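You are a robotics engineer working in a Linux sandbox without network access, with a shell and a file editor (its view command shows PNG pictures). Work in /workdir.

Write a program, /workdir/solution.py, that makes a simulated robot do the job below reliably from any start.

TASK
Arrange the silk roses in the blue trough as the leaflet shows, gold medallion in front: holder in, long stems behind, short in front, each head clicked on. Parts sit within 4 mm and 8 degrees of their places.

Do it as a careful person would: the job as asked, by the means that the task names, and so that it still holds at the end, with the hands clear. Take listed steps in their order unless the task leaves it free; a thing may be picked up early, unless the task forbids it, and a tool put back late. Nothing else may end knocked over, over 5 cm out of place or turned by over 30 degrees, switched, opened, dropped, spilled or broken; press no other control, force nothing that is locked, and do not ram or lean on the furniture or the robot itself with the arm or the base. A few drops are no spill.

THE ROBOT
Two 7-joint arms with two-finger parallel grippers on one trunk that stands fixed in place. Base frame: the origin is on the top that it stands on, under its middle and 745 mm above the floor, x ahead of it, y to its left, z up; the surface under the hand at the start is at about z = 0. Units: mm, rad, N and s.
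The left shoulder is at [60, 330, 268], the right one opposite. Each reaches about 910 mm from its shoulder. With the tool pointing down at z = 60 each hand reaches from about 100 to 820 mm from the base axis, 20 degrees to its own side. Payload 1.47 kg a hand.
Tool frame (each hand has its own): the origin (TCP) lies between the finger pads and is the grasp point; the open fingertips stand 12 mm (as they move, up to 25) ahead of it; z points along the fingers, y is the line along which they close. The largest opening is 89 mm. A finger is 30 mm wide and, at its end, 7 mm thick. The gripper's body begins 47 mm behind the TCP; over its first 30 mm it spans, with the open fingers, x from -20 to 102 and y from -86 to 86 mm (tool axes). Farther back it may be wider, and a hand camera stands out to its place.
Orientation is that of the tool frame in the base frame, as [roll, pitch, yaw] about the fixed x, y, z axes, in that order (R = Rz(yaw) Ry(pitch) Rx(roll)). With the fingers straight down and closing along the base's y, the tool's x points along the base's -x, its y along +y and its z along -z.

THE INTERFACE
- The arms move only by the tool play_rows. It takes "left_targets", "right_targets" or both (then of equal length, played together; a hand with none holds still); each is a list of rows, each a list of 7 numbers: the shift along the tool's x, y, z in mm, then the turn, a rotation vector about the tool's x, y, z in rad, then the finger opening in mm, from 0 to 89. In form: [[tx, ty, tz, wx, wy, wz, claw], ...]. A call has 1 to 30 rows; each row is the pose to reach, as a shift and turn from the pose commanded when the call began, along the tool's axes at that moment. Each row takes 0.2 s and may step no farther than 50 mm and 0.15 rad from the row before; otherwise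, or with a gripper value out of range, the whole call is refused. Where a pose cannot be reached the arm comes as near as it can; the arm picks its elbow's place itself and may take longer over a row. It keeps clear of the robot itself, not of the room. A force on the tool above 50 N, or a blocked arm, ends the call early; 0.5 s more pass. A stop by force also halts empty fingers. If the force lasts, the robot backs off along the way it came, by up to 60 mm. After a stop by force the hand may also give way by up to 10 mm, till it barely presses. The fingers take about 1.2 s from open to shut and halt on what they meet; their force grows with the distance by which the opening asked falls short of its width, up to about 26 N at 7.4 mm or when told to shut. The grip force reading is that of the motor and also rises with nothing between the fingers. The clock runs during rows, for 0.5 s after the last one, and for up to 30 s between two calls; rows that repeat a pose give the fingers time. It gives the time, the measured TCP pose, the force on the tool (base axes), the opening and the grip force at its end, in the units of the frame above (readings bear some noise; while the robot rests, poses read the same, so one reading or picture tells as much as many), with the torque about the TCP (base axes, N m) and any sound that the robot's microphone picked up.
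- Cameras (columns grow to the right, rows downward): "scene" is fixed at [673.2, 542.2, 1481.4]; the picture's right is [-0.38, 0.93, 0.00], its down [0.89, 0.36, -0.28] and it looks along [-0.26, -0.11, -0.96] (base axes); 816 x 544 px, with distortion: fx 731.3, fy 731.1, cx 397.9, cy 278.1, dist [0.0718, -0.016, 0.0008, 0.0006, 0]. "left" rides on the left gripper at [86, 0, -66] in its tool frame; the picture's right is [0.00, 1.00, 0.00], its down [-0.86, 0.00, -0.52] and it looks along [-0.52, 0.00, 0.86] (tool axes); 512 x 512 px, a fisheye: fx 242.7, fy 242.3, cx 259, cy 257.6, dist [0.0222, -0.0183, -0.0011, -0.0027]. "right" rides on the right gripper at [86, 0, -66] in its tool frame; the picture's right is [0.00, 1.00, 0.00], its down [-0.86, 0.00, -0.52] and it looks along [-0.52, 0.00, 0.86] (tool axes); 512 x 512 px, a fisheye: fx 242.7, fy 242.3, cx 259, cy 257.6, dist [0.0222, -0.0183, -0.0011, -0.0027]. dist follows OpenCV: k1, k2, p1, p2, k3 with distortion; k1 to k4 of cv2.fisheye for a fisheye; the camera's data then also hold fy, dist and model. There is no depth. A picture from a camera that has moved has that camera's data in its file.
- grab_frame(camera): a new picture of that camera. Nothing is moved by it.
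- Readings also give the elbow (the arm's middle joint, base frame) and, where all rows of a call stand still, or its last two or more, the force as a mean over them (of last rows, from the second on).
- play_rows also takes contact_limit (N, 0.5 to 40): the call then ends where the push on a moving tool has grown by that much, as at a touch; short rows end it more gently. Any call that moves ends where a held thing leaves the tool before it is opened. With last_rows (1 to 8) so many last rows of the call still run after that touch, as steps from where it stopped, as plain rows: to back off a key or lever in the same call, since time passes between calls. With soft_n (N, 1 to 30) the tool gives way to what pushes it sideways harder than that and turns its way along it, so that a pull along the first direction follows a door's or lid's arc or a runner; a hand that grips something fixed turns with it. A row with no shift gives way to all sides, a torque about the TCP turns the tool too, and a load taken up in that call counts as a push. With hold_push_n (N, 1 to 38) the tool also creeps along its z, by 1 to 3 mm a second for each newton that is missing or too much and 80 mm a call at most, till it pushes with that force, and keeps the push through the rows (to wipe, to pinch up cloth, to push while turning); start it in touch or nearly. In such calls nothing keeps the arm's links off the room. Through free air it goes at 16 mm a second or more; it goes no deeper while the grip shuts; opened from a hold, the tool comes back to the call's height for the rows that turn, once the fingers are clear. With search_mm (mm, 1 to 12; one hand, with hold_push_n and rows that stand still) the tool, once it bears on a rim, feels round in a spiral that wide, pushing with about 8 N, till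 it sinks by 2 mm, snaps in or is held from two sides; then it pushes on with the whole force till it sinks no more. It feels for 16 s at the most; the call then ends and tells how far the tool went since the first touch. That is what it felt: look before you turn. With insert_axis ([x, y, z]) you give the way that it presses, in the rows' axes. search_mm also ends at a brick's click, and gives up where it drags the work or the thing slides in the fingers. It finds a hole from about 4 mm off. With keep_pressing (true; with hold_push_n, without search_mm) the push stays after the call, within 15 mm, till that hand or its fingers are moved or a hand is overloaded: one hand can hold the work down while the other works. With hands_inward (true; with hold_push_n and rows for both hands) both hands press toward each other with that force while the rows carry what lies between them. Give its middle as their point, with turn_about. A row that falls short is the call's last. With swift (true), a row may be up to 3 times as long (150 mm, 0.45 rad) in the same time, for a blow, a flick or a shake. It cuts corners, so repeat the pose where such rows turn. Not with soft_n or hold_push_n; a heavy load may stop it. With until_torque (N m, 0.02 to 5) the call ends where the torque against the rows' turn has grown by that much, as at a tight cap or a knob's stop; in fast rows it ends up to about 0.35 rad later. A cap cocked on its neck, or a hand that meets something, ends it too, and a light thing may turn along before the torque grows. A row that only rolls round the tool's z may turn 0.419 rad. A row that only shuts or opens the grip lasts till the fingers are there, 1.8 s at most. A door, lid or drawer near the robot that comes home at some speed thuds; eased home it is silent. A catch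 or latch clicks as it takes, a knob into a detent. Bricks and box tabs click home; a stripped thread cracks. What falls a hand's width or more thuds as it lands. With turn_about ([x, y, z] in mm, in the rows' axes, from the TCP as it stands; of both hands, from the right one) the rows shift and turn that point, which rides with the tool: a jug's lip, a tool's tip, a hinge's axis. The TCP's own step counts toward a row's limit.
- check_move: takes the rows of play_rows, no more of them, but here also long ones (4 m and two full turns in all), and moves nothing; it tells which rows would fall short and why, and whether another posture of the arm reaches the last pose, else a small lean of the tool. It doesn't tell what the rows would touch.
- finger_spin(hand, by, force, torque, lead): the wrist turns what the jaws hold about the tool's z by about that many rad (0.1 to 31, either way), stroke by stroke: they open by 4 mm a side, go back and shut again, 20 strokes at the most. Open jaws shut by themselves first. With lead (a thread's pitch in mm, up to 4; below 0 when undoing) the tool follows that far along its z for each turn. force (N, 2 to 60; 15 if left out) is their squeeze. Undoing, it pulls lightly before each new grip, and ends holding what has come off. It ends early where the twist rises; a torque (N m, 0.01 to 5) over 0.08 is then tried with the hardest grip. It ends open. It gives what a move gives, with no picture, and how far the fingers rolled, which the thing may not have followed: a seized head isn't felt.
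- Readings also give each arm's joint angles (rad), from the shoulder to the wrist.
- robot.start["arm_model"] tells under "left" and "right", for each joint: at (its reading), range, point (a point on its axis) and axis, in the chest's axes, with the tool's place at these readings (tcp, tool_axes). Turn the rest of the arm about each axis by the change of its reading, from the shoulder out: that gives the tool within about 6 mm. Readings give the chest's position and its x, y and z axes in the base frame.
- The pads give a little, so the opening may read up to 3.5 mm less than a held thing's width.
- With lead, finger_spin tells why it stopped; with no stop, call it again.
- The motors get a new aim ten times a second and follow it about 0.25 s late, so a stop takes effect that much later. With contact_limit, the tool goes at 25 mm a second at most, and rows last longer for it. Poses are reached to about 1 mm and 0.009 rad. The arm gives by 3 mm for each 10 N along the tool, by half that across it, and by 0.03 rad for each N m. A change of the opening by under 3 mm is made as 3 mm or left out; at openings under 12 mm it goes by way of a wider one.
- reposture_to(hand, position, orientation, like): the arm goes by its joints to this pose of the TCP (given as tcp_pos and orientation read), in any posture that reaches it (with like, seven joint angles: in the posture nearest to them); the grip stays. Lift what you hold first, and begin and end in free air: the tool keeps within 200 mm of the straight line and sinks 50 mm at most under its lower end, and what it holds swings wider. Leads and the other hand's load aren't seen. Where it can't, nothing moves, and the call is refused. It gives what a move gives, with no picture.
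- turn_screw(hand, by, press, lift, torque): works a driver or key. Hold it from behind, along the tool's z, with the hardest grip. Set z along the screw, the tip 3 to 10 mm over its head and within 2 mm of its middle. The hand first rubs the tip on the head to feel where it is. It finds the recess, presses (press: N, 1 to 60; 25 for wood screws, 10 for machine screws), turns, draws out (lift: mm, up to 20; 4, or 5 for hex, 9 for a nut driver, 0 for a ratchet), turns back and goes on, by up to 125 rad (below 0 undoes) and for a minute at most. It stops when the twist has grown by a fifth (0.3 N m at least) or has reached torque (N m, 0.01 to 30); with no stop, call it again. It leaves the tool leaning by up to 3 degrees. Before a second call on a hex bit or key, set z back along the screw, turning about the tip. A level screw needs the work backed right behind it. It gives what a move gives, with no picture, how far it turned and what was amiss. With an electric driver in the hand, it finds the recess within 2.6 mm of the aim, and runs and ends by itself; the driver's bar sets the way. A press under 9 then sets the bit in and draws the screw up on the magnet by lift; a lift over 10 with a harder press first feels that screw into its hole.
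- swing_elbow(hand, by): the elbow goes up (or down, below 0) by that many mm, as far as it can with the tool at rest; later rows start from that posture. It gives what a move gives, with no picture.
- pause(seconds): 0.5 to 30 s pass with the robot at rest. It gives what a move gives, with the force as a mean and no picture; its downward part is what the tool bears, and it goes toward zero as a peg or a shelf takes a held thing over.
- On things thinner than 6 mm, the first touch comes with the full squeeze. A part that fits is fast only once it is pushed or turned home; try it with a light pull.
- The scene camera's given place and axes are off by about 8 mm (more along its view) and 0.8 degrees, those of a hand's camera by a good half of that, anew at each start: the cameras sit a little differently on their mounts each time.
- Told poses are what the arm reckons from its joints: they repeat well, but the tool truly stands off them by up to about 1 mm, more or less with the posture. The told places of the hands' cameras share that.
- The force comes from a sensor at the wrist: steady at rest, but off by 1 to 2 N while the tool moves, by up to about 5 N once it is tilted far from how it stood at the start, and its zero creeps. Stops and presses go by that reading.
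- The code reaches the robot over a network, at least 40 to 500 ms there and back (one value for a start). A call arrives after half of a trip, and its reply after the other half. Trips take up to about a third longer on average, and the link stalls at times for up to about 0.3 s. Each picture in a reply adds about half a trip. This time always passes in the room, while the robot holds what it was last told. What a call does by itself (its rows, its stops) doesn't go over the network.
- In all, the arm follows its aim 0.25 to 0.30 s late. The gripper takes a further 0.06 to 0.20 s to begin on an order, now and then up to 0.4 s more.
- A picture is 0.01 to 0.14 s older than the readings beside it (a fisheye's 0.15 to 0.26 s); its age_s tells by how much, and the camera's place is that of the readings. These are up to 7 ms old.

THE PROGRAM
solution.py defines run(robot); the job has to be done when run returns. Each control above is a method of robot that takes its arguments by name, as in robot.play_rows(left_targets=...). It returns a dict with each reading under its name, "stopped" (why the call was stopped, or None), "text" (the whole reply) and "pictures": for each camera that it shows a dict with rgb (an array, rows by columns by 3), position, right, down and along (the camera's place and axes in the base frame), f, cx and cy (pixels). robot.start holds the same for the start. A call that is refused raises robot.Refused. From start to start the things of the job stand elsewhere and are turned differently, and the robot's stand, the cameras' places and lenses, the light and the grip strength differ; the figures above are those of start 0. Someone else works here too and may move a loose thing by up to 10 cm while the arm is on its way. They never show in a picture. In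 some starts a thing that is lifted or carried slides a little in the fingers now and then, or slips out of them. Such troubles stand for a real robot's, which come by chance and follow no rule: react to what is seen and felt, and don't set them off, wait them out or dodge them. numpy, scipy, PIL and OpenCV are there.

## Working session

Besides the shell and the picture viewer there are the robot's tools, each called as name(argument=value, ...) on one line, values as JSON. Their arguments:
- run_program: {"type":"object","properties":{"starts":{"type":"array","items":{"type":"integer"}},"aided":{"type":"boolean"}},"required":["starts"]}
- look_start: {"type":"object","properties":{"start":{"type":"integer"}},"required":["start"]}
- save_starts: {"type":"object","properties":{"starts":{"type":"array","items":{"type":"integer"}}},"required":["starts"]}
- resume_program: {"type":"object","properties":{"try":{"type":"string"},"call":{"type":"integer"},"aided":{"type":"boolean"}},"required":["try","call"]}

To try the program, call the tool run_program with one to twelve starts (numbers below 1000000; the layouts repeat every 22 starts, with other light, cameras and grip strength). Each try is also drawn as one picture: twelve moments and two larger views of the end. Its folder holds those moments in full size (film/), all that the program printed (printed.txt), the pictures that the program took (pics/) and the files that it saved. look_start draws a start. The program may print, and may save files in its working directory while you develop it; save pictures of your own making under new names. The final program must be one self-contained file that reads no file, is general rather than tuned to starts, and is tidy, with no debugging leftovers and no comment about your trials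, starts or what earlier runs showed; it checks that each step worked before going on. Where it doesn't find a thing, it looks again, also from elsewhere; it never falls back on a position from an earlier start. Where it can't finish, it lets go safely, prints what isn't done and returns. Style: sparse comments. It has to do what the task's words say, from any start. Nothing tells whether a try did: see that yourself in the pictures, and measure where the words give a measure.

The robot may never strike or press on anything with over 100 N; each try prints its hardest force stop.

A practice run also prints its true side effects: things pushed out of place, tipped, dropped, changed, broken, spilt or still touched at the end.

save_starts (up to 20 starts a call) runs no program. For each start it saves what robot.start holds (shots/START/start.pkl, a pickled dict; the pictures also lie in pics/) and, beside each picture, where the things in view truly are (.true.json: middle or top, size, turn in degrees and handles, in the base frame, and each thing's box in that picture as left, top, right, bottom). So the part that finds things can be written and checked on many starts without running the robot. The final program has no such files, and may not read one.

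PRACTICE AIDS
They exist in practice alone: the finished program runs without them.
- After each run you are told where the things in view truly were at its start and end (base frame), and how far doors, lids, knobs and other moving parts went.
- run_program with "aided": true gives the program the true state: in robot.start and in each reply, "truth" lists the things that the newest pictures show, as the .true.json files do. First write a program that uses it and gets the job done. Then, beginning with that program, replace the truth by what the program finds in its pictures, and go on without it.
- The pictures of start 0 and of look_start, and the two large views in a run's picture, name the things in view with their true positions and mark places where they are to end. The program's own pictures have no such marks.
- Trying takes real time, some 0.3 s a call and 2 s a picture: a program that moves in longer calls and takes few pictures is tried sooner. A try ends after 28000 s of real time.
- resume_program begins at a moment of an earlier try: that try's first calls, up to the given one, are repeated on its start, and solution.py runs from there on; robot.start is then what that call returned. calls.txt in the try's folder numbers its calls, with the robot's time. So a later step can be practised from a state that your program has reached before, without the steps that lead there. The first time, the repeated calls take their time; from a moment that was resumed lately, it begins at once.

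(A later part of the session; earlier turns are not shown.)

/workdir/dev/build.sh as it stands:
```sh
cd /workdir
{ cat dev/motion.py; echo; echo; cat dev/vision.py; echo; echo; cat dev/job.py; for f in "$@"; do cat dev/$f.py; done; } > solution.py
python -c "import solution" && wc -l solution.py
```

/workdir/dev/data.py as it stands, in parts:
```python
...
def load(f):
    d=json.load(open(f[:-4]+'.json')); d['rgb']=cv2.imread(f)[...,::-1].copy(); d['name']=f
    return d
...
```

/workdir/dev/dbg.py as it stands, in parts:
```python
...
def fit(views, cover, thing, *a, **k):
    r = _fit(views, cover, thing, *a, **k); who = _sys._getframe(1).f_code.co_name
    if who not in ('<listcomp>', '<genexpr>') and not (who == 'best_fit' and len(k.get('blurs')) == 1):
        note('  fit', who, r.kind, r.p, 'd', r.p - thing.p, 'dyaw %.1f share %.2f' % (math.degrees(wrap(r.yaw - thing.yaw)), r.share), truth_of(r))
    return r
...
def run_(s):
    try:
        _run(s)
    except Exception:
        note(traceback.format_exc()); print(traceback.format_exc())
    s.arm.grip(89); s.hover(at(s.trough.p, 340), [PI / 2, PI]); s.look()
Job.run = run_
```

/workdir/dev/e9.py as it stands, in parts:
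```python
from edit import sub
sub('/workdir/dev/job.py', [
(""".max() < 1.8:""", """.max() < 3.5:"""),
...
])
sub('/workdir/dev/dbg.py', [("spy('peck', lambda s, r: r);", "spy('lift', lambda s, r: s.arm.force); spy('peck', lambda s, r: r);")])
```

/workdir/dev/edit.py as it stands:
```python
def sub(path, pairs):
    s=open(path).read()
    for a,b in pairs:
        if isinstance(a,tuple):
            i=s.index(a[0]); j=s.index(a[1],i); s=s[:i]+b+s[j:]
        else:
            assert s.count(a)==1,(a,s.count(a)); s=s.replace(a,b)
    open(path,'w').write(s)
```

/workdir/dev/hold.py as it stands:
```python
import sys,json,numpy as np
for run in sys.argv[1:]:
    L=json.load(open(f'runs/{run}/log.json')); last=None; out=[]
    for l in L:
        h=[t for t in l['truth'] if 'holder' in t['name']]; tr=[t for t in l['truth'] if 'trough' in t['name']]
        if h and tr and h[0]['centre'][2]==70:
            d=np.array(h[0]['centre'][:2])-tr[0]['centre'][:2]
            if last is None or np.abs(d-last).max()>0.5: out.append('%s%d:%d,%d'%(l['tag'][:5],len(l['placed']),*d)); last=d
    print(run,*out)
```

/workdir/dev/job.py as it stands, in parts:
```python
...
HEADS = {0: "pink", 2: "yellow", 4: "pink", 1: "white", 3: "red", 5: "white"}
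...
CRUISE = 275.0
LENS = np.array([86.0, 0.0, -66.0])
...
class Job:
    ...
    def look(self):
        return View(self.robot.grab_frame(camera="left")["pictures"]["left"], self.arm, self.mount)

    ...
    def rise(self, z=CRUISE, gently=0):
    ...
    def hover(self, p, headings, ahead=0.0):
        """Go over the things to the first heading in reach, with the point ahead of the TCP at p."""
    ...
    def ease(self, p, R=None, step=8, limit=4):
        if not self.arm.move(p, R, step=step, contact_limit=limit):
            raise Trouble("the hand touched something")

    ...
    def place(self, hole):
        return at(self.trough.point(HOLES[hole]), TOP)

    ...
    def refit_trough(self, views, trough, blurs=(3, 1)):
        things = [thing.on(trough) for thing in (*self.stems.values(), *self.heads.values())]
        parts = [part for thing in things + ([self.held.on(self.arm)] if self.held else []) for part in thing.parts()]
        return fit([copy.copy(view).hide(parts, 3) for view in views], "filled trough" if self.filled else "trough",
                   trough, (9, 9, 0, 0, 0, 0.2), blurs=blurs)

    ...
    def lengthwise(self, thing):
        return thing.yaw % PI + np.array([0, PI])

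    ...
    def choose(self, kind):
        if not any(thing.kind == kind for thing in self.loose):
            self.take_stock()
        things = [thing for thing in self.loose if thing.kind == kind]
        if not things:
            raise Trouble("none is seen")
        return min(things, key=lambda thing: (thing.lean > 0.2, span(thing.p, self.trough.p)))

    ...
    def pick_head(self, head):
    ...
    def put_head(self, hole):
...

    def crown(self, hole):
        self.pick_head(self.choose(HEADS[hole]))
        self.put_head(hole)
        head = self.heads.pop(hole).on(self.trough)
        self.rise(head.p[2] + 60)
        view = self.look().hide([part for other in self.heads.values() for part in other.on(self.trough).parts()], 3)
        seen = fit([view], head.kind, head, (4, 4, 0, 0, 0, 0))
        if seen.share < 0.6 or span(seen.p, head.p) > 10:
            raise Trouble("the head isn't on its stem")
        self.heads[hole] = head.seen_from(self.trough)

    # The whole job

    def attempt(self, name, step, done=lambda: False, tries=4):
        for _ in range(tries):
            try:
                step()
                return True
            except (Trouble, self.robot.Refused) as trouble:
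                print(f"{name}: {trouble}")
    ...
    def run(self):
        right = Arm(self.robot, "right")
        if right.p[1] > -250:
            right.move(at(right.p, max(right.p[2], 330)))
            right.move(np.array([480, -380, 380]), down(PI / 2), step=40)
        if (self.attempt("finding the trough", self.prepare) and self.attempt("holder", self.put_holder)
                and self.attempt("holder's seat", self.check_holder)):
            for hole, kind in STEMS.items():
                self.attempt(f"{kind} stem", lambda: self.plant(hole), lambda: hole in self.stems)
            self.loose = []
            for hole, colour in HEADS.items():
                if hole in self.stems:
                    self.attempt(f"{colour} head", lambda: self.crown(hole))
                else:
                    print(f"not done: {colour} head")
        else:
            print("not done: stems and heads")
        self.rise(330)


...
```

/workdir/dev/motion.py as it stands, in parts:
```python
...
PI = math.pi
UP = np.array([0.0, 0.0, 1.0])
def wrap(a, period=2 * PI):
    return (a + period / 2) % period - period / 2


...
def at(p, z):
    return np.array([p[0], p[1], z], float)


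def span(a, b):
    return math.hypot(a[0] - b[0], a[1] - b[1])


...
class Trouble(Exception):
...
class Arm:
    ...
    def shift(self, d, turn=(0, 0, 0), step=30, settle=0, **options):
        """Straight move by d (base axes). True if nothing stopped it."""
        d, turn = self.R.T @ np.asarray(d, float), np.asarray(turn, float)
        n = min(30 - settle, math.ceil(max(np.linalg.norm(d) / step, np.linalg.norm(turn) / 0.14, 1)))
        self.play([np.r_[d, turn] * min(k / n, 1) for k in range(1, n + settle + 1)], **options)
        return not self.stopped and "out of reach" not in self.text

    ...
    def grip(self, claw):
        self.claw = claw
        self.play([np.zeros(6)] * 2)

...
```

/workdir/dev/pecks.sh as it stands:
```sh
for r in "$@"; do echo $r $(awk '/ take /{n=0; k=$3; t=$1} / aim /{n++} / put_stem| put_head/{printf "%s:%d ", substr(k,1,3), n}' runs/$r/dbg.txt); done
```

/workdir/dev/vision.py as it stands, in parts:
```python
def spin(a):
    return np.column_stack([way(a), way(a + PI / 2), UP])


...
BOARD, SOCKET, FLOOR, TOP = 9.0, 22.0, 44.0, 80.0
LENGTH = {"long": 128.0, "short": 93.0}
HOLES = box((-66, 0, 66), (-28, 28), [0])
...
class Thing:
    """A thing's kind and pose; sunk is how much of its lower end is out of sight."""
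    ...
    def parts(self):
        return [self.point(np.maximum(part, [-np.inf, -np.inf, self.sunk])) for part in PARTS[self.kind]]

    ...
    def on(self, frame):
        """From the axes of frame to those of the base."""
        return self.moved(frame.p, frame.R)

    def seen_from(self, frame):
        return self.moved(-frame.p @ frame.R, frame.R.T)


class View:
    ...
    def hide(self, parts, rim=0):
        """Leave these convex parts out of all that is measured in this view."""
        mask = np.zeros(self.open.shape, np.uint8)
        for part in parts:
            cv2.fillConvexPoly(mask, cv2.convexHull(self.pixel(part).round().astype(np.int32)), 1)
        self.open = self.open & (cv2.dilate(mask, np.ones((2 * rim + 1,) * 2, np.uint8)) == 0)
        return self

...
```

run_program(starts=[124,190,200,204,205,206,207,210,211,213], aided=true)

```text
start 124: the program ran to its end; ended at 841 s after 495 calls; force stops 0; side effects: none; picture: runs/033_start124/film.png
truly, at the start (base frame, mm): blue flower trough middle [311.0, 327.0, 47.0], turned 91.0 degrees; green stem holder middle [456.0, 330.0, 43.0], turned 91.0 degrees; long rose stem middle [281.0, -20.0, 22.0], turned 55.0 degrees; long rose stem middle [291.0, 72.0, 73.0], turned -179.0 degrees; long rose stem middle [289.0, 147.0, 73.0], turned -179.0 degrees; short rose stem middle [422.0, 0.0, 56.0], turned -179.0 degrees; short rose stem middle [421.0, 74.0, 56.0], turned -179.0 degrees; short rose stem middle [419.0, 149.0, 56.0], turned -179.0 degrees; white silk rose middle [411.0, 586.0, 42.0], turned 91.0 degrees; red silk rose middle [292.0, 502.0, 42.0], turned 91.0 degrees; white silk rose middle [289.0, 666.0, 42.0], turned 91.0 degrees; pink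 silk rose middle [412.0, 504.0, 42.0], turned 91.0 degrees; yellow silk rose middle [409.0, 668.0, 42.0], turned 91.0 degrees; pink silk rose middle [291.0, 584.0, 42.0], turned 91.0 degrees; brown work board middle [356.0, 328.0, 16.0], turned 91.0 degrees
truly, at the end (base frame, mm): blue flower trough middle [311.0, 327.0, 47.0], turned 91.0 degrees; green stem holder middle [311.0, 328.0, 70.0], turned 91.0 degrees; long rose stem middle [285.0, 262.0, 108.0], turned -91.0 degrees; long rose stem middle [282.0, 394.0, 108.0], turned 91.0 degrees; long rose stem middle [283.0, 327.0, 108.0], turned 91.0 degrees; short rose stem middle [340.0, 262.0, 91.0], turned 91.0 degrees; short rose stem middle [338.0, 395.0, 91.0], turned 91.0 degrees; short rose stem middle [338.0, 329.0, 91.0], turned 91.0 degrees; white silk rose middle [285.0, 262.0, 185.0], turned 92.0 degrees; red silk rose middle [283.0, 327.0, 185.0], turned 92.0 degrees; white silk rose middle [282.0, 394.0, 185.0], turned 92.0 degrees; pink silk rose middle [340.0, 262.0, 150.0], turned 92.0 degrees; yellow silk rose middle [338.0, 329.0, 150.0], turned 93.0 degrees; pink silk rose middle [338.0, 395.0, 150.0], turned 93.0 degrees; brown work board middle [356.0, 328.0, 16.0], turned 91.0 degrees

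start 190: the program ran to its end; ended at 956 s after 497 calls; force stops 0; side effects: none; picture: runs/033_start190/film.png
truly, at the start (base frame, mm): blue flower trough middle [311.0, 327.0, 47.0], turned 91.0 degrees; green stem holder middle [456.0, 330.0, 43.0], turned 91.0 degrees; long rose stem middle [281.0, -20.0, 22.0], turned 55.0 degrees; long rose stem middle [291.0, 72.0, 73.0], turned -179.0 degrees; long rose stem middle [289.0, 147.0, 73.0], turned -179.0 degrees; short rose stem middle [422.0, 0.0, 56.0], turned -179.0 degrees; short rose stem middle [421.0, 74.0, 56.0], turned -179.0 degrees; short rose stem middle [419.0, 149.0, 56.0], turned -179.0 degrees; white silk rose middle [411.0, 586.0, 42.0], turned 91.0 degrees; red silk rose middle [292.0, 502.0, 42.0], turned 91.0 degrees; white silk rose middle [289.0, 666.0, 42.0], turned 91.0 degrees; pink silk rose middle [412.0, 504.0, 42.0], turned 91.0 degrees; yellow silk rose middle [409.0, 668.0, 42.0], turned 91.0 degrees; pink silk rose middle [291.0, 584.0, 42.0], turned 91.0 degrees; brown work board middle [356.0, 328.0, 16.0], turned 91.0 degrees
truly, at the end (base frame, mm): blue flower trough middle [311.0, 327.0, 47.0], turned 91.0 degrees; green stem holder middle [310.0, 327.0, 70.0], turned 91.0 degrees; long rose stem middle [284.0, 261.0, 108.0], turned 90.0 degrees; long rose stem middle [282.0, 392.0, 108.0], turned 91.0 degrees; long rose stem middle [282.0, 327.0, 108.0], turned 92.0 degrees; short rose stem middle [338.0, 262.0, 91.0], turned 91.0 degrees; short rose stem middle [338.0, 392.0, 91.0], turned 91.0 degrees; short rose stem middle [338.0, 328.0, 91.0], turned 91.0 degrees; white silk rose middle [284.0, 261.0, 185.0], turned 92.0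 degrees; red silk rose middle [282.0, 327.0, 185.0], turned 92.0 degrees; white silk rose middle [282.0, 392.0, 185.0], turned 92.0 degrees; pink silk rose middle [338.0, 262.0, 150.0], turned 92.0 degrees; yellow silk rose middle [338.0, 328.0, 150.0], turned 92.0 degrees; pink silk rose middle [340.0, 391.0, 150.0], turned 92.0 degrees; brown work board middle [356.0, 328.0, 16.0], turned 91.0 degrees

start 200: the program ran to its end; ended at 698 s after 441 calls; force stops 0; side effects: none; picture: runs/033_start200/film.png
truly, at the start (base frame, mm): blue flower trough middle [305.0, 311.0, 47.0], turned 89.0 degrees; green stem holder middle [450.0, 308.0, 43.0], turned 89.0 degrees; long rose stem middle [272.0, -18.0, 73.0], turned 179.0 degrees; long rose stem middle [274.0, 57.0, 73.0], turned 179.0 degrees; long rose stem middle [276.0, 132.0, 73.0], turned 179.0 degrees; short rose stem middle [402.0, -21.0, 56.0], turned 179.0 degrees; short rose stem middle [404.0, 54.0, 56.0], turned 179.0 degrees; short rose stem middle [406.0, 129.0, 56.0], turned 179.0 degrees; white silk rose middle [416.0, 566.0, 42.0], turned 89.0 degrees; red silk rose middle [295.0, 487.0, 42.0], turned 89.0 degrees; white silk rose middle [299.0, 651.0, 42.0], turned 89.0 degrees; pink silk rose middle [414.0, 484.0, 42.0], turned 89.0 degrees; yellow silk rose middle [419.0, 648.0, 42.0], turned 89.0 degrees; pink silk rose middle [297.0, 569.0, 42.0], turned 89.0 degrees; brown work board middle [350.0, 310.0, 16.0], turned 89.0 degrees
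truly, at the end (base frame, mm): blue flower trough middle [305.0, 311.0, 47.0], turned 89.0 degrees; green stem holder middle [304.0, 311.0, 70.0], turned 89.0 degrees; long rose stem middle [275.0, 246.0, 108.0], turned 89.0 degrees; long rose stem middle [278.0, 378.0, 108.0], turned 89.0 degrees; long rose stem middle [277.0, 312.0, 108.0], turned 88.0 degrees; short rose stem middle [331.0, 245.0, 91.0], turned 89.0 degrees; short rose stem middle [334.0, 377.0, 91.0], turned 89.0 degrees; short rose stem middle [332.0, 311.0, 91.0], turned 89.0 degrees; white silk rose middle [275.0, 246.0, 185.0], turned 87.0 degrees; red silk rose middle [277.0, 312.0, 185.0], turned 87.0 degrees; white silk rose middle [279.0, 378.0, 185.0], turned 87.0 degrees; pink silk rose middle [331.0, 245.0, 150.0], turned 88.0 degrees; yellow silk rose middle [332.0, 311.0, 150.0], turned 87.0 degrees; pink silk rose middle [334.0, 377.0, 150.0], turned 87.0 degrees; brown work board middle [350.0, 310.0, 16.0], turned 89.0 degrees

start 204: the program ran to its end; ended at 755 s after 464 calls; force stops 0; side effects: none; picture: runs/033_start204/film.png
truly, at the start (base frame, mm): blue flower trough middle [304.0, 350.0, 47.0], turned 93.0 degrees; green stem holder middle [446.0, 337.0, 43.0], turned 89.0 degrees; long rose stem middle [270.0, 11.0, 73.0], turned 179.0 degrees; long rose stem middle [271.0, 86.0, 73.0], turned 179.0 degrees; long rose stem middle [273.0, 161.0, 73.0], turned 179.0 degrees; short rose stem middle [400.0, 8.0, 56.0], turned 179.0 degrees; short rose stem middle [401.0, 83.0, 56.0], turned 179.0 degrees; short rose stem middle [403.0, 158.0, 56.0], turned 179.0 degrees; white silk rose middle [412.0, 595.0, 42.0], turned 89.0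 degrees; red silk rose middle [290.0, 515.0, 42.0], turned 89.0 degrees; white silk rose middle [293.0, 679.0, 42.0], turned 89.0 degrees; pink silk rose middle [410.0, 513.0, 42.0], turned 89.0 degrees; yellow silk rose middle [413.0, 677.0, 42.0], turned 89.0 degrees; pink silk rose middle [292.0, 597.0, 42.0], turned 89.0 degrees; rose leaflet middle [-43.0, 611.0, 133.0], turned 91.0 degrees; brown work board middle [346.0, 339.0, 16.0], turned 89.0 degrees
truly, at the end (base frame, mm): blue flower trough middle [304.0, 350.0, 47.0], turned 93.0 degrees; green stem holder middle [305.0, 351.0, 70.0], turned 93.0 degrees; long rose stem middle [280.0, 284.0, 108.0], turned 92.0 degrees; long rose stem middle [274.0, 415.0, 108.0], turned 92.0 degrees; long rose stem middle [278.0, 350.0, 108.0], turned 92.0 degrees; short rose stem middle [337.0, 287.0, 91.0], turned 92.0 degrees; short rose stem middle [330.0, 418.0, 91.0], turned 93.0 degrees; short rose stem middle [334.0, 353.0, 91.0], turned 93.0 degrees; white silk rose middle [280.0, 284.0, 185.0], turned 92.0 degrees; red silk rose middle [278.0, 350.0, 185.0], turned 92.0 degrees; white silk rose middle [274.0, 415.0, 185.0], turned 92.0 degrees; pink silk rose middle [337.0, 287.0, 150.0], turned 91.0 degrees; yellow silk rose middle [334.0, 353.0, 150.0], turned 92.0 degrees; pink silk rose middle [330.0, 418.0, 150.0], turned 92.0 degrees; brown work board middle [347.0, 339.0, 16.0], turned 89.0 degrees

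start 205: the program ran to its end; ended at 706 s after 440 calls; force stops 0; side effects: none; picture: runs/033_start205/film.png
truly, at the start (base frame, mm): blue flower trough middle [309.0, 347.0, 47.0], turned 92.0 degrees; green stem holder middle [455.0, 376.0, 43.0], turned -105.0 degrees; long rose stem middle [296.0, 16.0, 73.0], turned -178.0 degrees; long rose stem middle [293.0, 91.0, 73.0], turned -178.0 degrees; long rose stem middle [290.0, 166.0, 73.0], turned -178.0 degrees; short rose stem middle [426.0, 21.0, 56.0], turned -178.0 degrees; short rose stem middle [423.0, 96.0, 56.0], turned -178.0 degrees; short rose stem middle [420.0, 171.0, 56.0], turned -178.0 degrees; white silk rose middle [405.0, 608.0, 42.0], turned 92.0 degrees; red silk rose middle [288.0, 521.0, 42.0], turned 92.0 degrees; white silk rose middle [283.0, 685.0, 42.0], turned 92.0 degrees; pink silk rose middle [408.0, 526.0, 42.0], turned 92.0 degrees; yellow silk rose middle [403.0, 689.0, 42.0], turned 92.0 degrees; pink silk rose middle [285.0, 603.0, 42.0], turned 92.0 degrees; brown work board middle [354.0, 349.0, 16.0], turned 92.0 degrees
truly, at the end (base frame, mm): blue flower trough middle [309.0, 347.0, 47.0], turned 92.0 degrees; green stem holder middle [309.0, 348.0, 70.0], turned -89.0 degrees; long rose stem middle [283.0, 282.0, 108.0], turned 91.0 degrees; long rose stem middle [281.0, 414.0, 108.0], turned 92.0 degrees; long rose stem middle [283.0, 347.0, 108.0], turned 94.0 degrees; short rose stem middle [339.0, 282.0, 91.0], turned 92.0 degrees; short rose stem middle [337.0, 414.0, 91.0], turned 90.0 degrees; short rose stem middle [338.0, 347.0, 91.0], turned 91.0 degrees; white silk rose middle [283.0, 282.0, 185.0], turned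 102.0 degrees; red silk rose middle [286.0, 347.0, 185.0], turned 93.0 degrees; white silk rose middle [281.0, 414.0, 185.0], turned 104.0 degrees; pink silk rose middle [339.0, 282.0, 150.0], turned 93.0 degrees; yellow silk rose middle [340.0, 345.0, 150.0], turned 93.0 degrees; pink silk rose middle [337.0, 414.0, 150.0], turned 105.0 degrees; brown work board middle [354.0, 349.0, 16.0], turned 92.0 degrees

start 206: the program ran to its end; ended at 673 s after 452 calls; force stops 0; side effects: none; picture: runs/033_start206/film.png
truly, at the start (base frame, mm): blue flower trough middle [307.0, 278.0, 47.0], turned 90.0 degrees; green stem holder middle [452.0, 278.0, 43.0], turned 90.0 degrees; long rose stem middle [283.0, -52.0, 73.0], turned -180.0 degrees; long rose stem middle [283.0, 23.0, 73.0], turned -180.0 degrees; long rose stem middle [283.0, 98.0, 73.0], turned -180.0 degrees; short rose stem middle [413.0, -52.0, 56.0], turned -180.0 degrees; short rose stem middle [413.0, 23.0, 56.0], turned -180.0 degrees; short rose stem middle [413.0, 98.0, 56.0], turned -180.0 degrees; white silk rose middle [411.0, 535.0, 42.0], turned 90.0 degrees; red silk rose middle [291.0, 453.0, 42.0], turned 90.0 degrees; white silk rose middle [291.0, 617.0, 42.0], turned 90.0 degrees; pink silk rose middle [411.0, 453.0, 42.0], turned 90.0 degrees; yellow silk rose middle [411.0, 617.0, 42.0], turned 90.0 degrees; pink silk rose middle [291.0, 535.0, 42.0], turned 90.0 degrees; rose leaflet middle [23.0, 669.0, 133.0], turned 82.0 degrees; brown work board middle [352.0, 278.0, 16.0], turned 90.0 degrees
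truly, at the end (base frame, mm): blue flower trough middle [307.0, 278.0, 47.0], turned 90.0 degrees; green stem holder middle [307.0, 278.0, 70.0], turned 90.0 degrees; long rose stem middle [280.0, 212.0, 108.0], turned 89.0 degrees; long rose stem middle [278.0, 343.0, 108.0], turned 90.0 degrees; long rose stem middle [280.0, 278.0, 108.0], turned 90.0 degrees; short rose stem middle [336.0, 212.0, 91.0], turned 90.0 degrees; short rose stem middle [335.0, 344.0, 91.0], turned 89.0 degrees; short rose stem middle [336.0, 278.0, 91.0], turned 90.0 degrees; white silk rose middle [280.0, 212.0, 185.0], turned 90.0 degrees; red silk rose middle [280.0, 278.0, 185.0], turned 90.0 degrees; white silk rose middle [278.0, 343.0, 185.0], turned 102.0 degrees; pink silk rose middle [336.0, 212.0, 150.0], turned 90.0 degrees; yellow silk rose middle [336.0, 278.0, 150.0], turned 91.0 degrees; pink silk rose middle [335.0, 344.0, 150.0], turned 90.0 degrees; brown work board middle [352.0, 278.0, 16.0], turned 90.0 degrees

start 207: the program ran to its end; ended at 638 s after 417 calls; force stops 0; side effects: none; picture: runs/033_start207/film.png
truly, at the start (base frame, mm): blue flower trough middle [303.0, 331.0, 47.0], turned 87.0 degrees; green stem holder middle [448.0, 323.0, 43.0], turned 87.0 degrees; long rose stem middle [260.0, 2.0, 73.0], turned 177.0 degrees; long rose stem middle [264.0, 77.0, 73.0], turned 177.0 degrees; long rose stem middle [268.0, 152.0, 73.0], turned 177.0 degrees; short rose stem middle [370.0, -22.0, 56.0], turned -40.0 degrees; short rose stem middle [394.0, 70.0, 56.0], turned 177.0 degrees; short rose stem middle [396.0, 161.0, 56.0], turned 15.0 degrees; white silk rose middle [422.0, 581.0, 42.0], turned 87.0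 degrees; red silk rose middle [298.0, 506.0, 42.0], turned 87.0 degrees; white silk rose middle [307.0, 670.0, 42.0], turned 87.0 degrees; pink silk rose middle [418.0, 500.0, 42.0], turned 87.0 degrees; yellow silk rose middle [427.0, 663.0, 42.0], turned 87.0 degrees; pink silk rose middle [303.0, 588.0, 42.0], turned 87.0 degrees; rose leaflet middle [-47.0, 619.0, 133.0], turned 87.0 degrees; brown work board middle [348.0, 328.0, 16.0], turned 87.0 degrees
truly, at the end (base frame, mm): blue flower trough middle [303.0, 331.0, 47.0], turned 87.0 degrees; green stem holder middle [302.0, 331.0, 70.0], turned 87.0 degrees; long rose stem middle [269.0, 266.0, 108.0], turned 87.0 degrees; long rose stem middle [278.0, 398.0, 108.0], turned 86.0 degrees; long rose stem middle [273.0, 332.0, 108.0], turned 87.0 degrees; short rose stem middle [325.0, 264.0, 91.0], turned 88.0 degrees; short rose stem middle [333.0, 395.0, 91.0], turned 87.0 degrees; short rose stem middle [330.0, 330.0, 91.0], turned 88.0 degrees; white silk rose middle [269.0, 266.0, 185.0], turned 84.0 degrees; red silk rose middle [273.0, 332.0, 185.0], turned 83.0 degrees; white silk rose middle [278.0, 398.0, 185.0], turned 83.0 degrees; pink silk rose middle [325.0, 264.0, 150.0], turned 84.0 degrees; yellow silk rose middle [330.0, 330.0, 150.0], turned 83.0 degrees; pink silk rose middle [333.0, 395.0, 150.0], turned 84.0 degrees; brown work board middle [348.0, 328.0, 16.0], turned 87.0 degrees

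start 210: the program ran to its end; ended at 614 s after 432 calls; force stops 0; side effects: none; picture: runs/033_start210/film.png
truly, at the start (base frame, mm): blue flower trough middle [305.0, 280.0, 47.0], turned 90.0 degrees; green stem holder middle [450.0, 279.0, 43.0], turned 90.0 degrees; long rose stem middle [278.0, -50.0, 73.0], turned 180.0 degrees; long rose stem middle [279.0, 25.0, 73.0], turned 180.0 degrees; long rose stem middle [279.0, 100.0, 73.0], turned 180.0 degrees; short rose stem middle [408.0, -51.0, 56.0], turned 180.0 degrees; short rose stem middle [409.0, 24.0, 56.0], turned 180.0 degrees; short rose stem middle [409.0, 99.0, 56.0], turned 180.0 degrees; white silk rose middle [412.0, 536.0, 42.0], turned 90.0 degrees; red silk rose middle [291.0, 455.0, 42.0], turned 90.0 degrees; white silk rose middle [292.0, 619.0, 42.0], turned 90.0 degrees; pink silk rose middle [411.0, 454.0, 42.0], turned 90.0 degrees; yellow silk rose middle [412.0, 618.0, 42.0], turned 90.0 degrees; pink silk rose middle [292.0, 537.0, 42.0], turned 90.0 degrees; brown work board middle [350.0, 279.0, 16.0], turned 90.0 degrees; rose leaflet middle [59.0, 650.0, 133.0], turned 88.0 degrees
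truly, at the end (base frame, mm): blue flower trough middle [305.0, 280.0, 47.0], turned 90.0 degrees; green stem holder middle [305.0, 280.0, 70.0], turned 90.0 degrees; long rose stem middle [277.0, 214.0, 108.0], turned 90.0 degrees; long rose stem middle [276.0, 346.0, 108.0], turned 88.0 degrees; long rose stem middle [277.0, 280.0, 108.0], turned 91.0 degrees; short rose stem middle [333.0, 214.0, 91.0], turned 90.0 degrees; short rose stem middle [333.0, 347.0, 91.0], turned 91.0 degrees; short rose stem middle [332.0, 280.0, 91.0], turned 90.0 degrees; white silk rose middle [277.0, 214.0, 185.0], turned 90.0 degrees; red silk rose middle [277.0, 280.0, 185.0], turned 90.0 degrees; white silk rose middle [276.0, 346.0, 185.0], turned 89.0 degrees; pink silk rose middle [333.0, 214.0, 150.0], turned 89.0 degrees; yellow silk rose middle [332.0, 280.0, 150.0], turned 89.0 degrees; pink silk rose middle [333.0, 347.0, 150.0], turned 90.0 degrees; brown work board middle [350.0, 279.0, 16.0], turned 90.0 degrees

start 211: the program ran to its end; ended at 727 s after 473 calls; force stops 0; side effects: none; picture: runs/033_start211/film.png
truly, at the start (base frame, mm): blue flower trough middle [304.0, 250.0, 47.0], turned 86.0 degrees; green stem holder middle [449.0, 241.0, 43.0], turned 86.0 degrees; long rose stem middle [259.0, -78.0, 73.0], turned 176.0 degrees; long rose stem middle [264.0, -3.0, 73.0], turned 176.0 degrees; long rose stem middle [268.0, 71.0, 73.0], turned 176.0 degrees; short rose stem middle [389.0, -86.0, 56.0], turned 176.0 degrees; short rose stem middle [394.0, -11.0, 56.0], turned 176.0 degrees; short rose stem middle [398.0, 64.0, 56.0], turned 176.0 degrees; white silk rose middle [425.0, 500.0, 42.0], turned 86.0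 degrees; red silk rose middle [300.0, 425.0, 42.0], turned 86.0 degrees; white silk rose middle [310.0, 589.0, 42.0], turned 86.0 degrees; pink silk rose middle [420.0, 418.0, 42.0], turned 86.0 degrees; yellow silk rose middle [430.0, 582.0, 42.0], turned 86.0 degrees; pink silk rose middle [305.0, 507.0, 42.0], turned 86.0 degrees; brown work board middle [349.0, 247.0, 16.0], turned 86.0 degrees
truly, at the end (base frame, mm): blue flower trough middle [304.0, 250.0, 47.0], turned 86.0 degrees; green stem holder middle [303.0, 250.0, 70.0], turned 87.0 degrees; long rose stem middle [272.0, 186.0, 108.0], turned 87.0 degrees; long rose stem middle [279.0, 318.0, 108.0], turned 87.0 degrees; long rose stem middle [276.0, 252.0, 108.0], turned 87.0 degrees; short rose stem middle [328.0, 183.0, 91.0], turned 87.0 degrees; short rose stem middle [335.0, 315.0, 91.0], turned 87.0 degrees; short rose stem middle [332.0, 249.0, 91.0], turned 86.0 degrees; white silk rose middle [272.0, 186.0, 185.0], turned 84.0 degrees; red silk rose middle [276.0, 252.0, 185.0], turned 83.0 degrees; white silk rose middle [279.0, 318.0, 185.0], turned 83.0 degrees; pink silk rose middle [328.0, 183.0, 150.0], turned 83.0 degrees; yellow silk rose middle [332.0, 249.0, 150.0], turned 83.0 degrees; pink silk rose middle [335.0, 315.0, 150.0], turned 83.0 degrees; brown work board middle [349.0, 247.0, 16.0], turned 86.0 degrees

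start 213: the program ran to its end; ended at 887 s after 490 calls; force stops 0; side effects: none; picture: runs/033_start213/film.png
truly, at the start (base frame, mm): blue flower trough middle [287.0, 340.0, 47.0], turned -102.0 degrees; green stem holder middle [439.0, 308.0, 43.0], turned 87.0 degrees; long rose stem middle [251.0, -11.0, 73.0], turned 177.0 degrees; long rose stem middle [255.0, 64.0, 73.0], turned 177.0 degrees; long rose stem middle [259.0, 138.0, 73.0], turned 177.0 degrees; short rose stem middle [381.0, -19.0, 56.0], turned 177.0 degrees; short rose stem middle [385.0, 56.0, 56.0], turned 177.0 degrees; short rose stem middle [389.0, 131.0, 56.0], turned 177.0 degrees; white silk rose middle [414.0, 567.0, 42.0], turned 87.0 degrees; red silk rose middle [290.0, 492.0, 42.0], turned 87.0 degrees; white silk rose middle [299.0, 656.0, 42.0], turned 87.0 degrees; pink silk rose middle [409.0, 485.0, 42.0], turned 87.0 degrees; yellow silk rose middle [419.0, 649.0, 42.0], turned 87.0 degrees; pink silk rose middle [294.0, 574.0, 42.0], turned 87.0 degrees; brown work board middle [340.0, 314.0, 16.0], turned 87.0 degrees
truly, at the end (base frame, mm): blue flower trough middle [287.0, 340.0, 47.0], turned -102.0 degrees; green stem holder middle [288.0, 340.0, 70.0], turned 78.0 degrees; long rose stem middle [330.0, 398.0, 108.0], turned -104.0 degrees; long rose stem middle [301.0, 270.0, 108.0], turned -104.0 degrees; long rose stem middle [316.0, 333.0, 108.0], turned -104.0 degrees; short rose stem middle [275.0, 410.0, 91.0], turned -103.0 degrees; short rose stem middle [246.0, 281.0, 91.0], turned -103.0 degrees; short rose stem middle [261.0, 346.0, 91.0], turned -102.0 degrees; white silk rose middle [330.0, 398.0, 185.0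], turned -106.0 degrees; red silk rose middle [316.0, 333.0, 185.0], turned -105.0 degrees; white silk rose middle [301.0, 270.0, 185.0], turned -105.0 degrees; pink silk rose middle [275.0, 410.0, 150.0], turned -119.0 degrees; yellow silk rose middle [261.0, 346.0, 150.0], turned -118.0 degrees; pink silk rose middle [246.0, 281.0, 150.0], turned -118.0 degrees; brown work board middle [340.0, 314.0, 16.0], turned 87.0 degrees
```

```bash
cd /workdir && R=$(ls runs | grep ^033); python dev/final.py $R; sh dev/pecks.sh $R; for r in $R; do echo $r $(awk '/ take /{t=$1} / lift /{printf "%.0f ", $1-t}' runs/$r/dbg.txt); done; python dev/hold.py 033_start205
```

```text
033_start124 holder 1.0 | 1.7 0.5 0.5 1.8 1.5 1.5 | 1.7 0.5 0.5 1.8 1.5 1.5
033_start190 holder 1.0 | 0.5 2.2 1.1 1.1 0.5 1.5/t2 | 0.5 2.2 1.1 1.1 0.5 3.3/t2
033_start200 holder 1.0 | 1.0 1.0 0.5 1.1 0.5 0.5 | 1.0 1.0 0.5 1.1 1.0 0.5
033_start204 holder 1.4 | 1.5 2.1 2.4 2.6 1.5 1.6 | 1.5 2.1 2.4 2.6 1.5 1.6
033_start205 holder 1.0 | 2.0 0.3 2.2/t2 1.4/t2 3.0 2.3 | 2.0/y10 0.3 5.1/t2 4.2/t2 3.0/y12 2.3/y13
033_start206 holder 0.0 | 1.0 1.0 1.0 1.0 1.4 0.0 | 1.0 1.0 1.0 1.0 1.4/y12 0.0
033_start207 holder 1.0 | 2.6 2.5 2.1 1.1 0.6 1.5 | 2.6 2.5 2.1 1.1 0.6 1.5
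033_start210 holder 0.0 | 0.0 0.0 0.0 1.0 1.0 1.0 | 0.0 0.0 0.0 1.0 1.0 1.0
033_start211 holder 1.0 | 0.5 1.0 0.1 1.0 1.7 1.9 | 0.5 1.0 0.1 1.0 1.7 1.9
033_start213 holder 1.0 | 2.0 1.7 2.0 1.4 0.5 0.3 | 2.0 1.7/y-17 2.0 1.4/y-16 0.5 0.3/y-16
033_start124 lon:1 lon:1 sho:2 sho:1 sho:3 pin:2 yel:1 pin:1 whi:1 red:2 whi:1
033_start190 lon:4 lon:1 sho:4 sho:4 sho:2 pin:1 yel:1 pin:1 whi:1 red:1 whi:1
033_start200 lon:3 lon:4 lon:1 sho:1 sho:2 sho:2 pin:1 yel:1 pin:1 whi:1 red:1 whi:1
033_start204 lon:1 lon:1 lon:9 sho:3 sho:1 sho:1 pin:1 yel:1 pin:1 whi:2 red:2 whi:1
033_start205 lon:1 lon:1 lon:1 sho:2 sho:4 sho:3 pin:1 yel:1 pin:1 whi:1 red:1 whi:1
033_start206 lon:2 lon:7 lon:1 sho:2 sho:1 sho:1 pin:1 yel:1 pin:1 whi:2 red:1 whi:1
033_start207 lon:1 lon:2 lon:1 sho:2 sho:1 sho:2 pin:1 yel:1 pin:1 whi:1 red:1 whi:1
033_start210 lon:1 lon:1 lon:1 sho:4 sho:2 sho:1 pin:1 yel:1 pin:1 whi:1 red:2 whi:1
033_start211 lon:4 lon:1 lon:4 sho:4 sho:2 sho:2 pin:1 yel:1 pin:1 whi:2 red:1 whi:1
033_start213 lon:2 lon:2 lon:2 sho:2 sho:1 sho:1 pin:2 yel:1 pin:1 whi:2 red:9 whi:2
033_start124 3 3 3 52 4 4 3 4 4 4 4 4 4 4
033_start190 4 4 4 5 5 4 4 4 4 4 4 4 4 4
033_start200 4 3 3 4 4 4 4 4 4 4 4 4 4
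033_start204 4 4 4 4 4 4 4 4 4 4 4 4 4
033_start205 4 4 3 4 3 4 4 4 4 4 4 4 4
033_start206 3 4 4 4 3 4 4 4 4 4 4 4 4
033_start207 3 4 3 3 3 4 4 4 4 4 4 4 4
033_start210 3 3 3 3 3 3 3 4 4 4 4 4 4
033_start211 3 4 4 4 4 3 4 4 4 4 4 4 4
033_start213 4 4 4 4 4 4 4 4 4 5 4 4 4
033_start205 track0:0,0 check1:0,-1 check2:0,0 check5:1,-1 check6:0,-2 crown6:0,-1 crown7:-1,0 crown8:0,0 crown10:-2,0 crown11:0,1
```

```bash
cd /workdir && cat > dev/lean.py <<'EOF'
import json,sys
for run in sys.argv[1:]:
    L=json.load(open(f'/workdir/runs/{run}/log.json')); last=None
    for l in L:
        s=[(t['name'][:5],[int(x) for x in t['centre']],t['tilt']) for t in l['truth'] if ('silk' in t['name'] or 'rose stem' in t['name']) and t['tilt']>0 and 85<t['centre'][2]<190]
        if s and s!=last: print(run,l['t'],l['tag'][:10],len(l['placed']),s); last=s
EOF
python dev/lean.py 033_start205 033_start190; grep -E "fit crown" runs/033_start205/dbg.txt runs/033_start190/dbg.txt runs/033_start213/dbg.txt runs/033_start204/dbg.txt | sed 's/.*fit crown//' | tr -s ' '
```

```text
033_start205 144.1 sight<g 0 [('long ', [280, 344, 169], 1)]
033_start205 170.6 check_stem 1 [('long ', [282, 347, 108], 2)]
033_start205 291.2 sight<g 3 [('short', [338, 347, 154], 1)]
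033_start205 292.6 sight<g 3 [('short', [338, 347, 151], 1)]
033_start205 404.2 sight<g 5 [('short', [341, 279, 151], 1)]
033_start205 700.7 crown<<lam 11 [('long ', [283, 347, 108], 2), ('short', [338, 347, 91], 2), ('red s', [286, 347, 185], 2), ('yello', [340, 345, 150], 2)]
033_start190 175.0 sight<g 0 [('long ', [282, 326, 173], 2)]
033_start190 492.4 sight<g 3 [('short', [339, 326, 151], 1)]
033_start190 557.1 sight<g 4 [('short', [338, 392, 155], 1)]
033_start190 558.8 sight<g 4 [('short', [338, 392, 151], 1)]
033_start190 629.9 sight<g 5 [('short', [340, 258, 150], 1)]
033_start190 949.2 crown<<lam 11 [('short', [338, 392, 91], 2), ('pink ', [340, 391, 150], 2)]
 pink [337.47 279.45 160.5 ] d [-1.81 -2.05 0. ] dyaw 0.0 share 0.97 err [-0.53 -1.55 -0. ] yaw 86.0 tilt 0.0/0
 yellow [334.75 347.32 160.5 ] d [-2.4 -0.15 0. ] dyaw 0.0 share 0.96 err [-1.25 -0.68 -0. ] yaw 86.0 tilt 0.0/0
 pink [334.84 412.22 160.5 ] d [-0.17 -1.21 0. ] dyaw 0.0 share 0.98 err [-0.16 -0.78 -0. ] yaw 74.0 tilt 0.0/0
 white [283.62 279.91 195.5 ] d [0.31 0.22 0. ] dyaw 0.0 share 0.89 err [-0.38 -1.09 -0. ] yaw 77.0 tilt 0.0/0
 red [278.39 345.79 195.5 ] d [-2.78 0.13 0. ] dyaw 0.0 share 0.92 err [-0.61 -1.21 -0. ] yaw 86.0 tilt 0.0/0
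 white [280.43 413.15 195.5 ] d [1.39 1.53 0. ] dyaw 0.0 share 0.90 err [-0.57 -0.85 -0. ] yaw 76.0 tilt 0.0/0
 pink [337.54 260.58 160.5 ] d [-2.31 0.11 0. ] dyaw 0.0 share 0.97 err [-0.46 -1.42 -0. ] yaw 88.0 tilt 0.0/0
 yellow [337.12 327.11 160.5 ] d [-1.61 0.64 0. ] dyaw 0.0 share 0.94 err [ 0.12 -1.89 -0. ] yaw 88.0 tilt 0.0/0
 pink [335.6 393.1 160.5] d [-2. 0.65 0. ] dyaw 0.0 share 0.98 err [-0.4 -1.9 -0. ] yaw 88.0 tilt 0.0/0
 white [282.67 260.86 195.5 ] d [-1.19 1.34 0. ] dyaw 0.0 share 0.97 err [-0.33 -1.14 -0. ] yaw 88.0 tilt 0.0/0
 red [281.47 326.18 195.5 ] d [-1.27 0.67 0. ] dyaw 0.0 share 0.96 err [-0.53 -1.82 -0. ] yaw 88.0 tilt 0.0/0
 white [281.74 391.18 195.5 ] d [ 0.13 -0.32 0. ] dyaw 0.0 share 0.99 err [-0.26 -0.82 -0. ] yaw 88.0 tilt 0.0/0
 pink [273.38 409.73 160.5 ] d [-0.3 -0.45 0. ] dyaw 0.0 share 0.95 err [ 0.38 -0.27 -0. ] yaw -62.0 tilt 0.0/0
 yellow [260.43 345.48 160.5 ] d [ 0.35 -0.12 0. ] dyaw 0.0 share 0.95 err [ 0.43 -0.52 -0. ] yaw -62.0 tilt 0.0/0
 pink [245.15 280.55 160.5 ] d [-1.33 -0.47 0. ] dyaw 0.0 share 0.96 err [ 0.15 -0.45 -0. ] yaw -62.0 tilt 0.0/0
 white [327.8 397.13 195.5 ] d [-0.69 -1.52 0. ] dyaw 0.0 share 0.97 err [-0.2 0.13 -0. ] yaw -74.0 tilt 0.0/0
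 red [315.71 332.82 195.5 ] d [ 0.83 -1.23 0. ] dyaw 0.0 share 0.91 err [-0.29 -0.18 -0. ] yaw -75.0 tilt 0.0/0
 white [300.22 269.26 195.5 ] d [-1.06 -0.22 0. ] dyaw 0.0 share 0.99 err [-0.78 -0.74 -0. ] yaw -75.0 tilt 0.0/0
 pink [335.5 285.61 160.5 ] d [0.02 0.34 0. ] dyaw 0.0 share 0.97 err [ 0.5 -0.39 -0. ] yaw 88.0 tilt 0.0/0
 yellow [331.56 351.67 160.5 ] d [-0.63 0.49 0. ] dyaw 0.0 share 0.95 err [-0.44 -0.33 -0. ] yaw 88.0 tilt 0.0/0
 pink [328.13 417.04 160.5 ] d [-0.77 -0.06 0. ] dyaw 0.0 share 0.97 err [ 0.13 0.04 -0. ] yaw 88.0 tilt 0.0/0
 white [279.3 284.62 195.5 ] d [-0.25 2.14 0. ] dyaw 0.0 share 0.97 err [ 0.3 0.62 -0. ] yaw 88.0 tilt 0.0/0
 red [278.93 349.73 195.5 ] d [2.67 1.34 0. ] dyaw 0.0 share 0.95 err [ 0.93 -0.27 -0. ] yaw 88.0 tilt 0.0/0
 white [274.07 415.17 195.5 ] d [1.1 0.86 0. ] dyaw 0.0 share 0.99 err [ 0.07 0.17 -0. ] yaw 88.0 tilt 0.0/0
```

```bash
cd /workdir/dev && cat > e10.py <<'EOF'
from edit import sub
sub('/workdir/dev/job.py', [
(('''    def crown(self, hole):''', '''    # The whole job'''), '''    def spot_head(self, views, hole):
        head = self.heads[hole].on(self.trough)
        others = [part for other in self.heads if other != hole for part in self.heads[other].on(self.trough).parts()]
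        seen = fit([copy.copy(view).hide(others, 3) for view in views], head.kind, head, (4, 4, 0, 0, 0, 0))
        if seen.share < 0.6 or span(seen.p, head.p) > 10:
            del self.heads[hole]
            raise Trouble(f"the {head.kind} head isn't on its stem")
        return seen

    def crown(self, hole):
        self.pick_head(self.choose(HEADS[hole]))
        self.put_head(hole)
        self.rise(self.arm.p[2] + 55)
        self.spot_head([self.look()], hole)

    def straighten(self):
        """Look the roses over from two sides, and draw those that lean upright with the fingertips."""
        arm = self.arm
        for rounds in (3, 2, 1, 0):
            self.rise(330)
            arm.grip(0)
            views = []
            for heading in sorted(self.lengthwise(self.trough), key=lambda a: abs(wrap(a - arm.yaw))):
                self.hover(at(self.trough.p, 330), heading + np.array([0, 0.4, -0.4]), LENS[0])
                views.append(self.look())
            self.trough = self.refit_trough(views, self.trough)
            heads = {hole: self.spot_head(views, hole) for hole in list(self.heads)}
            leaning = [hole for hole, head in heads.items() if span(head.p, self.place(hole)) > 3]
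            if not leaning:
                return
            for hole in leaning if rounds else []:
                top = heads[hole].p + 35.5 * UP
                self.ease(at(top, CRUISE), step=20)
                self.ease(top + 8 * UP)
                arm.shift(-14 * UP, step=1, contact_limit=1.5)
                arm.shift(at(self.place(hole) - top, -1), step=1.5)
                self.rise(gently=10)
        print("not done: a rose still leans")

'''),
('''        else:
            print("not done: stems and heads")
''', '''            self.attempt("looking the roses over", self.straighten, tries=2)
        else:
            print("not done: stems and heads")
'''),
])
sub('/workdir/dev/dbg.py', [("    s.arm.grip(89); s.hover(at(s.trough.p, 340), [PI / 2, PI]); s.look()\n", "    s.look()\n")])
EOF
python e10.py && cd .. && tail -5 runs/033_start205/calls.txt && tail -3 runs/033_start205/dbg.txt | cut -c1-150 && cat > dev/res.py <<'EOF'
import json,sys
run=sys.argv[1]; l=json.load(open(f'/workdir/runs/{run}/log.json'))[-1]
tr=[t for t in l['truth'] if 'trough' in t['name']][0]
print(f'''
def run(robot):
    s = Job(robot); s.mount = np.array({l['mount']}); s.filled = True
    s.trough = Thing("trough", at({tr['centre']}, 0), spin(math.radians({tr['yaw']})))
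    for kind, p, R in {l['placed']}:
        t = Thing(kind, p, np.array(R), TOP - FLOOR if kind in LENGTH else -np.inf).seen_from(s.trough)
        hole = int(np.linalg.norm(HOLES[:, :2] - t.p[:2], axis=1).argmin())
        (s.stems if kind in LENGTH else s.heads)[hole] = t
    s.straighten(); s.look()
''')
EOF
python dev/res.py 033_start205 > dev/tmp.py && sh dev/build.sh dbg tmp
```

```text
426 700.9 s grab_frame
427 702.5 s play_rows
428 704.0 s play_rows
429 705.4 s reposture_to
430 705.7 s grab_frame
 700.7 look 90 crown<<lambda> [279.8 412.5 255.4] 1.6 63.7
 700.7   fit crown white [280.43 413.15 195.5 ] d [1.39 1.53 0.  ] dyaw 0.0 share 0.90 err [-0.57 -0.85 -0.  ] yaw 76.0 tilt 0.0/0
 705.4 look 91 run_<run [309.1 346.1 340. ] 1.57 88.8
1255 solution.py
```

resume_program(try="033_start205", call=426, aided=true)

```text
start 205: the program crashed; ended at 705 s after 6 calls; force stops 0; side effects: rose head4 on the floor; picture: runs/034_start205/film.png
truly, at the start (base frame, mm): blue flower trough middle [309.0, 347.0, 47.0], turned 92.0 degrees; green stem holder middle [455.0, 376.0, 43.0], turned -105.0 degrees; long rose stem middle [296.0, 16.0, 73.0], turned -178.0 degrees; long rose stem middle [293.0, 91.0, 73.0], turned -178.0 degrees; long rose stem middle [290.0, 166.0, 73.0], turned -178.0 degrees; short rose stem middle [426.0, 21.0, 56.0], turned -178.0 degrees; short rose stem middle [423.0, 96.0, 56.0], turned -178.0 degrees; short rose stem middle [420.0, 171.0, 56.0], turned -178.0 degrees; white silk rose middle [405.0, 608.0, 42.0], turned 92.0 degrees; red silk rose middle [288.0, 521.0, 42.0], turned 92.0 degrees; white silk rose middle [283.0, 685.0, 42.0], turned 92.0 degrees; pink silk rose middle [408.0,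 526.0, 42.0], turned 92.0 degrees; yellow silk rose middle [403.0, 689.0, 42.0], turned 92.0 degrees; pink silk rose middle [285.0, 603.0, 42.0], turned 92.0 degrees; brown work board middle [354.0, 349.0, 16.0], turned 92.0 degrees
truly, at the end (base frame, mm): blue flower trough middle [309.0, 347.0, 47.0], turned 92.0 degrees; green stem holder middle [309.0, 347.0, 70.0], turned -89.0 degrees; long rose stem middle [283.0, 281.0, 108.0], turned 91.0 degrees; long rose stem middle [281.0, 413.0, 108.0], turned 92.0 degrees; long rose stem middle [281.0, 348.0, 108.0], turned 97.0 degrees; short rose stem middle [335.0, 318.0, 100.0], turned -173.0 degrees; short rose stem middle [336.0, 414.0, 91.0], turned 90.0 degrees; short rose stem middle [339.0, 349.0, 91.0], turned 105.0 degrees; white silk rose middle [283.0, 281.0, 185.0], turned 100.0 degrees; red silk rose middle [281.0, 348.0, 185.0], turned 93.0 degrees; white silk rose middle [281.0, 413.0, 185.0], turned 104.0 degrees; pink silk rose middle [334.0, 204.0, 30.0], turned -74.0 degrees; yellow silk rose middle [821.0, 225.0, -727.0], turned 150.0 degrees; pink silk rose middle [336.0, 414.0, 150.0], turned 104.0 degrees; brown work board middle [354.0, 349.0, 16.0], turned 92.0 degrees; rose leaflet middle [33.0, 659.0, 133.0], turned 96.0 degrees
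Traceback (most recent call last):
  File "solution.py", line 1254, in run
    s.straighten(); s.look()
    ~~~~~~~~~~~~^^
  File "solution.py", line 1124, in straighten
    heads = {hole: self.spot_head(views, hole) for hole in list(self.heads)}
                   ~~~~~~~~~~~~~~^^^^^^^^^^^^^
  File "solution.py", line 1104, in spot_head
    raise Trouble(f"the {head.kind} head isn't on its stem")
<run_path>.Trouble: the pink head isn't on its stem
```

```bash
cd /workdir && cat runs/034_start205/dbg.txt | cut -c1-200; cat runs/034_start205/calls.txt | tail -8; python - <<'EOF'
import json
for l in json.load(open('/workdir/runs/034_start205/log.json')): print(l['t'], l['p'], l['q'], [(t['name'][:5],t['centre']) for t in l['truth'] if 'silk' in t['name']])
l=json.load(open('/workdir/runs/033_start205/log.json'))[-2]; print(l['p'],l['q'])
EOF
```

```text
 695.2   X [279.5 412.9 255.3] [ 0.3 -0.5  0.6] ['taken']
 700.8 look 0 straighten<run [312.  260.4 330. ] 1.6 0.0
 704.8 look 1 straighten<run [306.3 432.7 329.9] -1.53 0.0
 704.8   fit refit_trough trough [309.14 347.24   0.  ] d [0.14 0.24 0.  ] dyaw -0.1 share 0.97 err [ 0.14  0.24 -0.  ] yaw -0.1 tilt 0.0/0
 704.8   fit spot_head pink [311.99 248.92 160.5 ] d [-27.32 -32.76   0.  ] dyaw 0.0 share 0.50 err [ 28.99 -32.08 -35.  ] yaw 79.9 tilt 0.0/0
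 704.8 TROUBLE the pink head isn't on its stem
425 695.0 s play_rows
426 695.2 s grab_frame
427 696.6 s play_rows
428 699.0 s play_rows
429 700.8 s reposture_to
430 701.1 s grab_frame
431 704.8 s reposture_to
432 705.1 s grab_frame
700.8 [312.0, 260.4, 330.0] [1.157, -0.312, -0.667, 1.991, 2.944, -1.401, -0.991] [('white', [283.0, 281.0, 185.0]), ('red s', [281.0, 348.0, 185.0]), ('white', [281.0, 413.0, 185.0]), ('pink ', [334.0, 204.0, 30.0]), ('yello', [821.0, 225.0, -727.0]), ('pink ', [336.0, 414.0, 150.0])]
704.8 [306.3, 432.7, 329.9] [0.435, -0.276, -0.649, 1.97, 2.978, -1.396, 1.443] [('white', [283.0, 281.0, 185.0]), ('red s', [281.0, 348.0, 185.0]), ('white', [281.0, 413.0, 185.0]), ('pink ', [334.0, 204.0, 30.0]), ('yello', [821.0, 225.0, -727.0]), ('pink ', [336.0, 414.0, 150.0])]
[279.8, 412.5, 255.4] [0.384, -0.377, -0.55, 2.278, 2.93, -1.19, -1.597]
```

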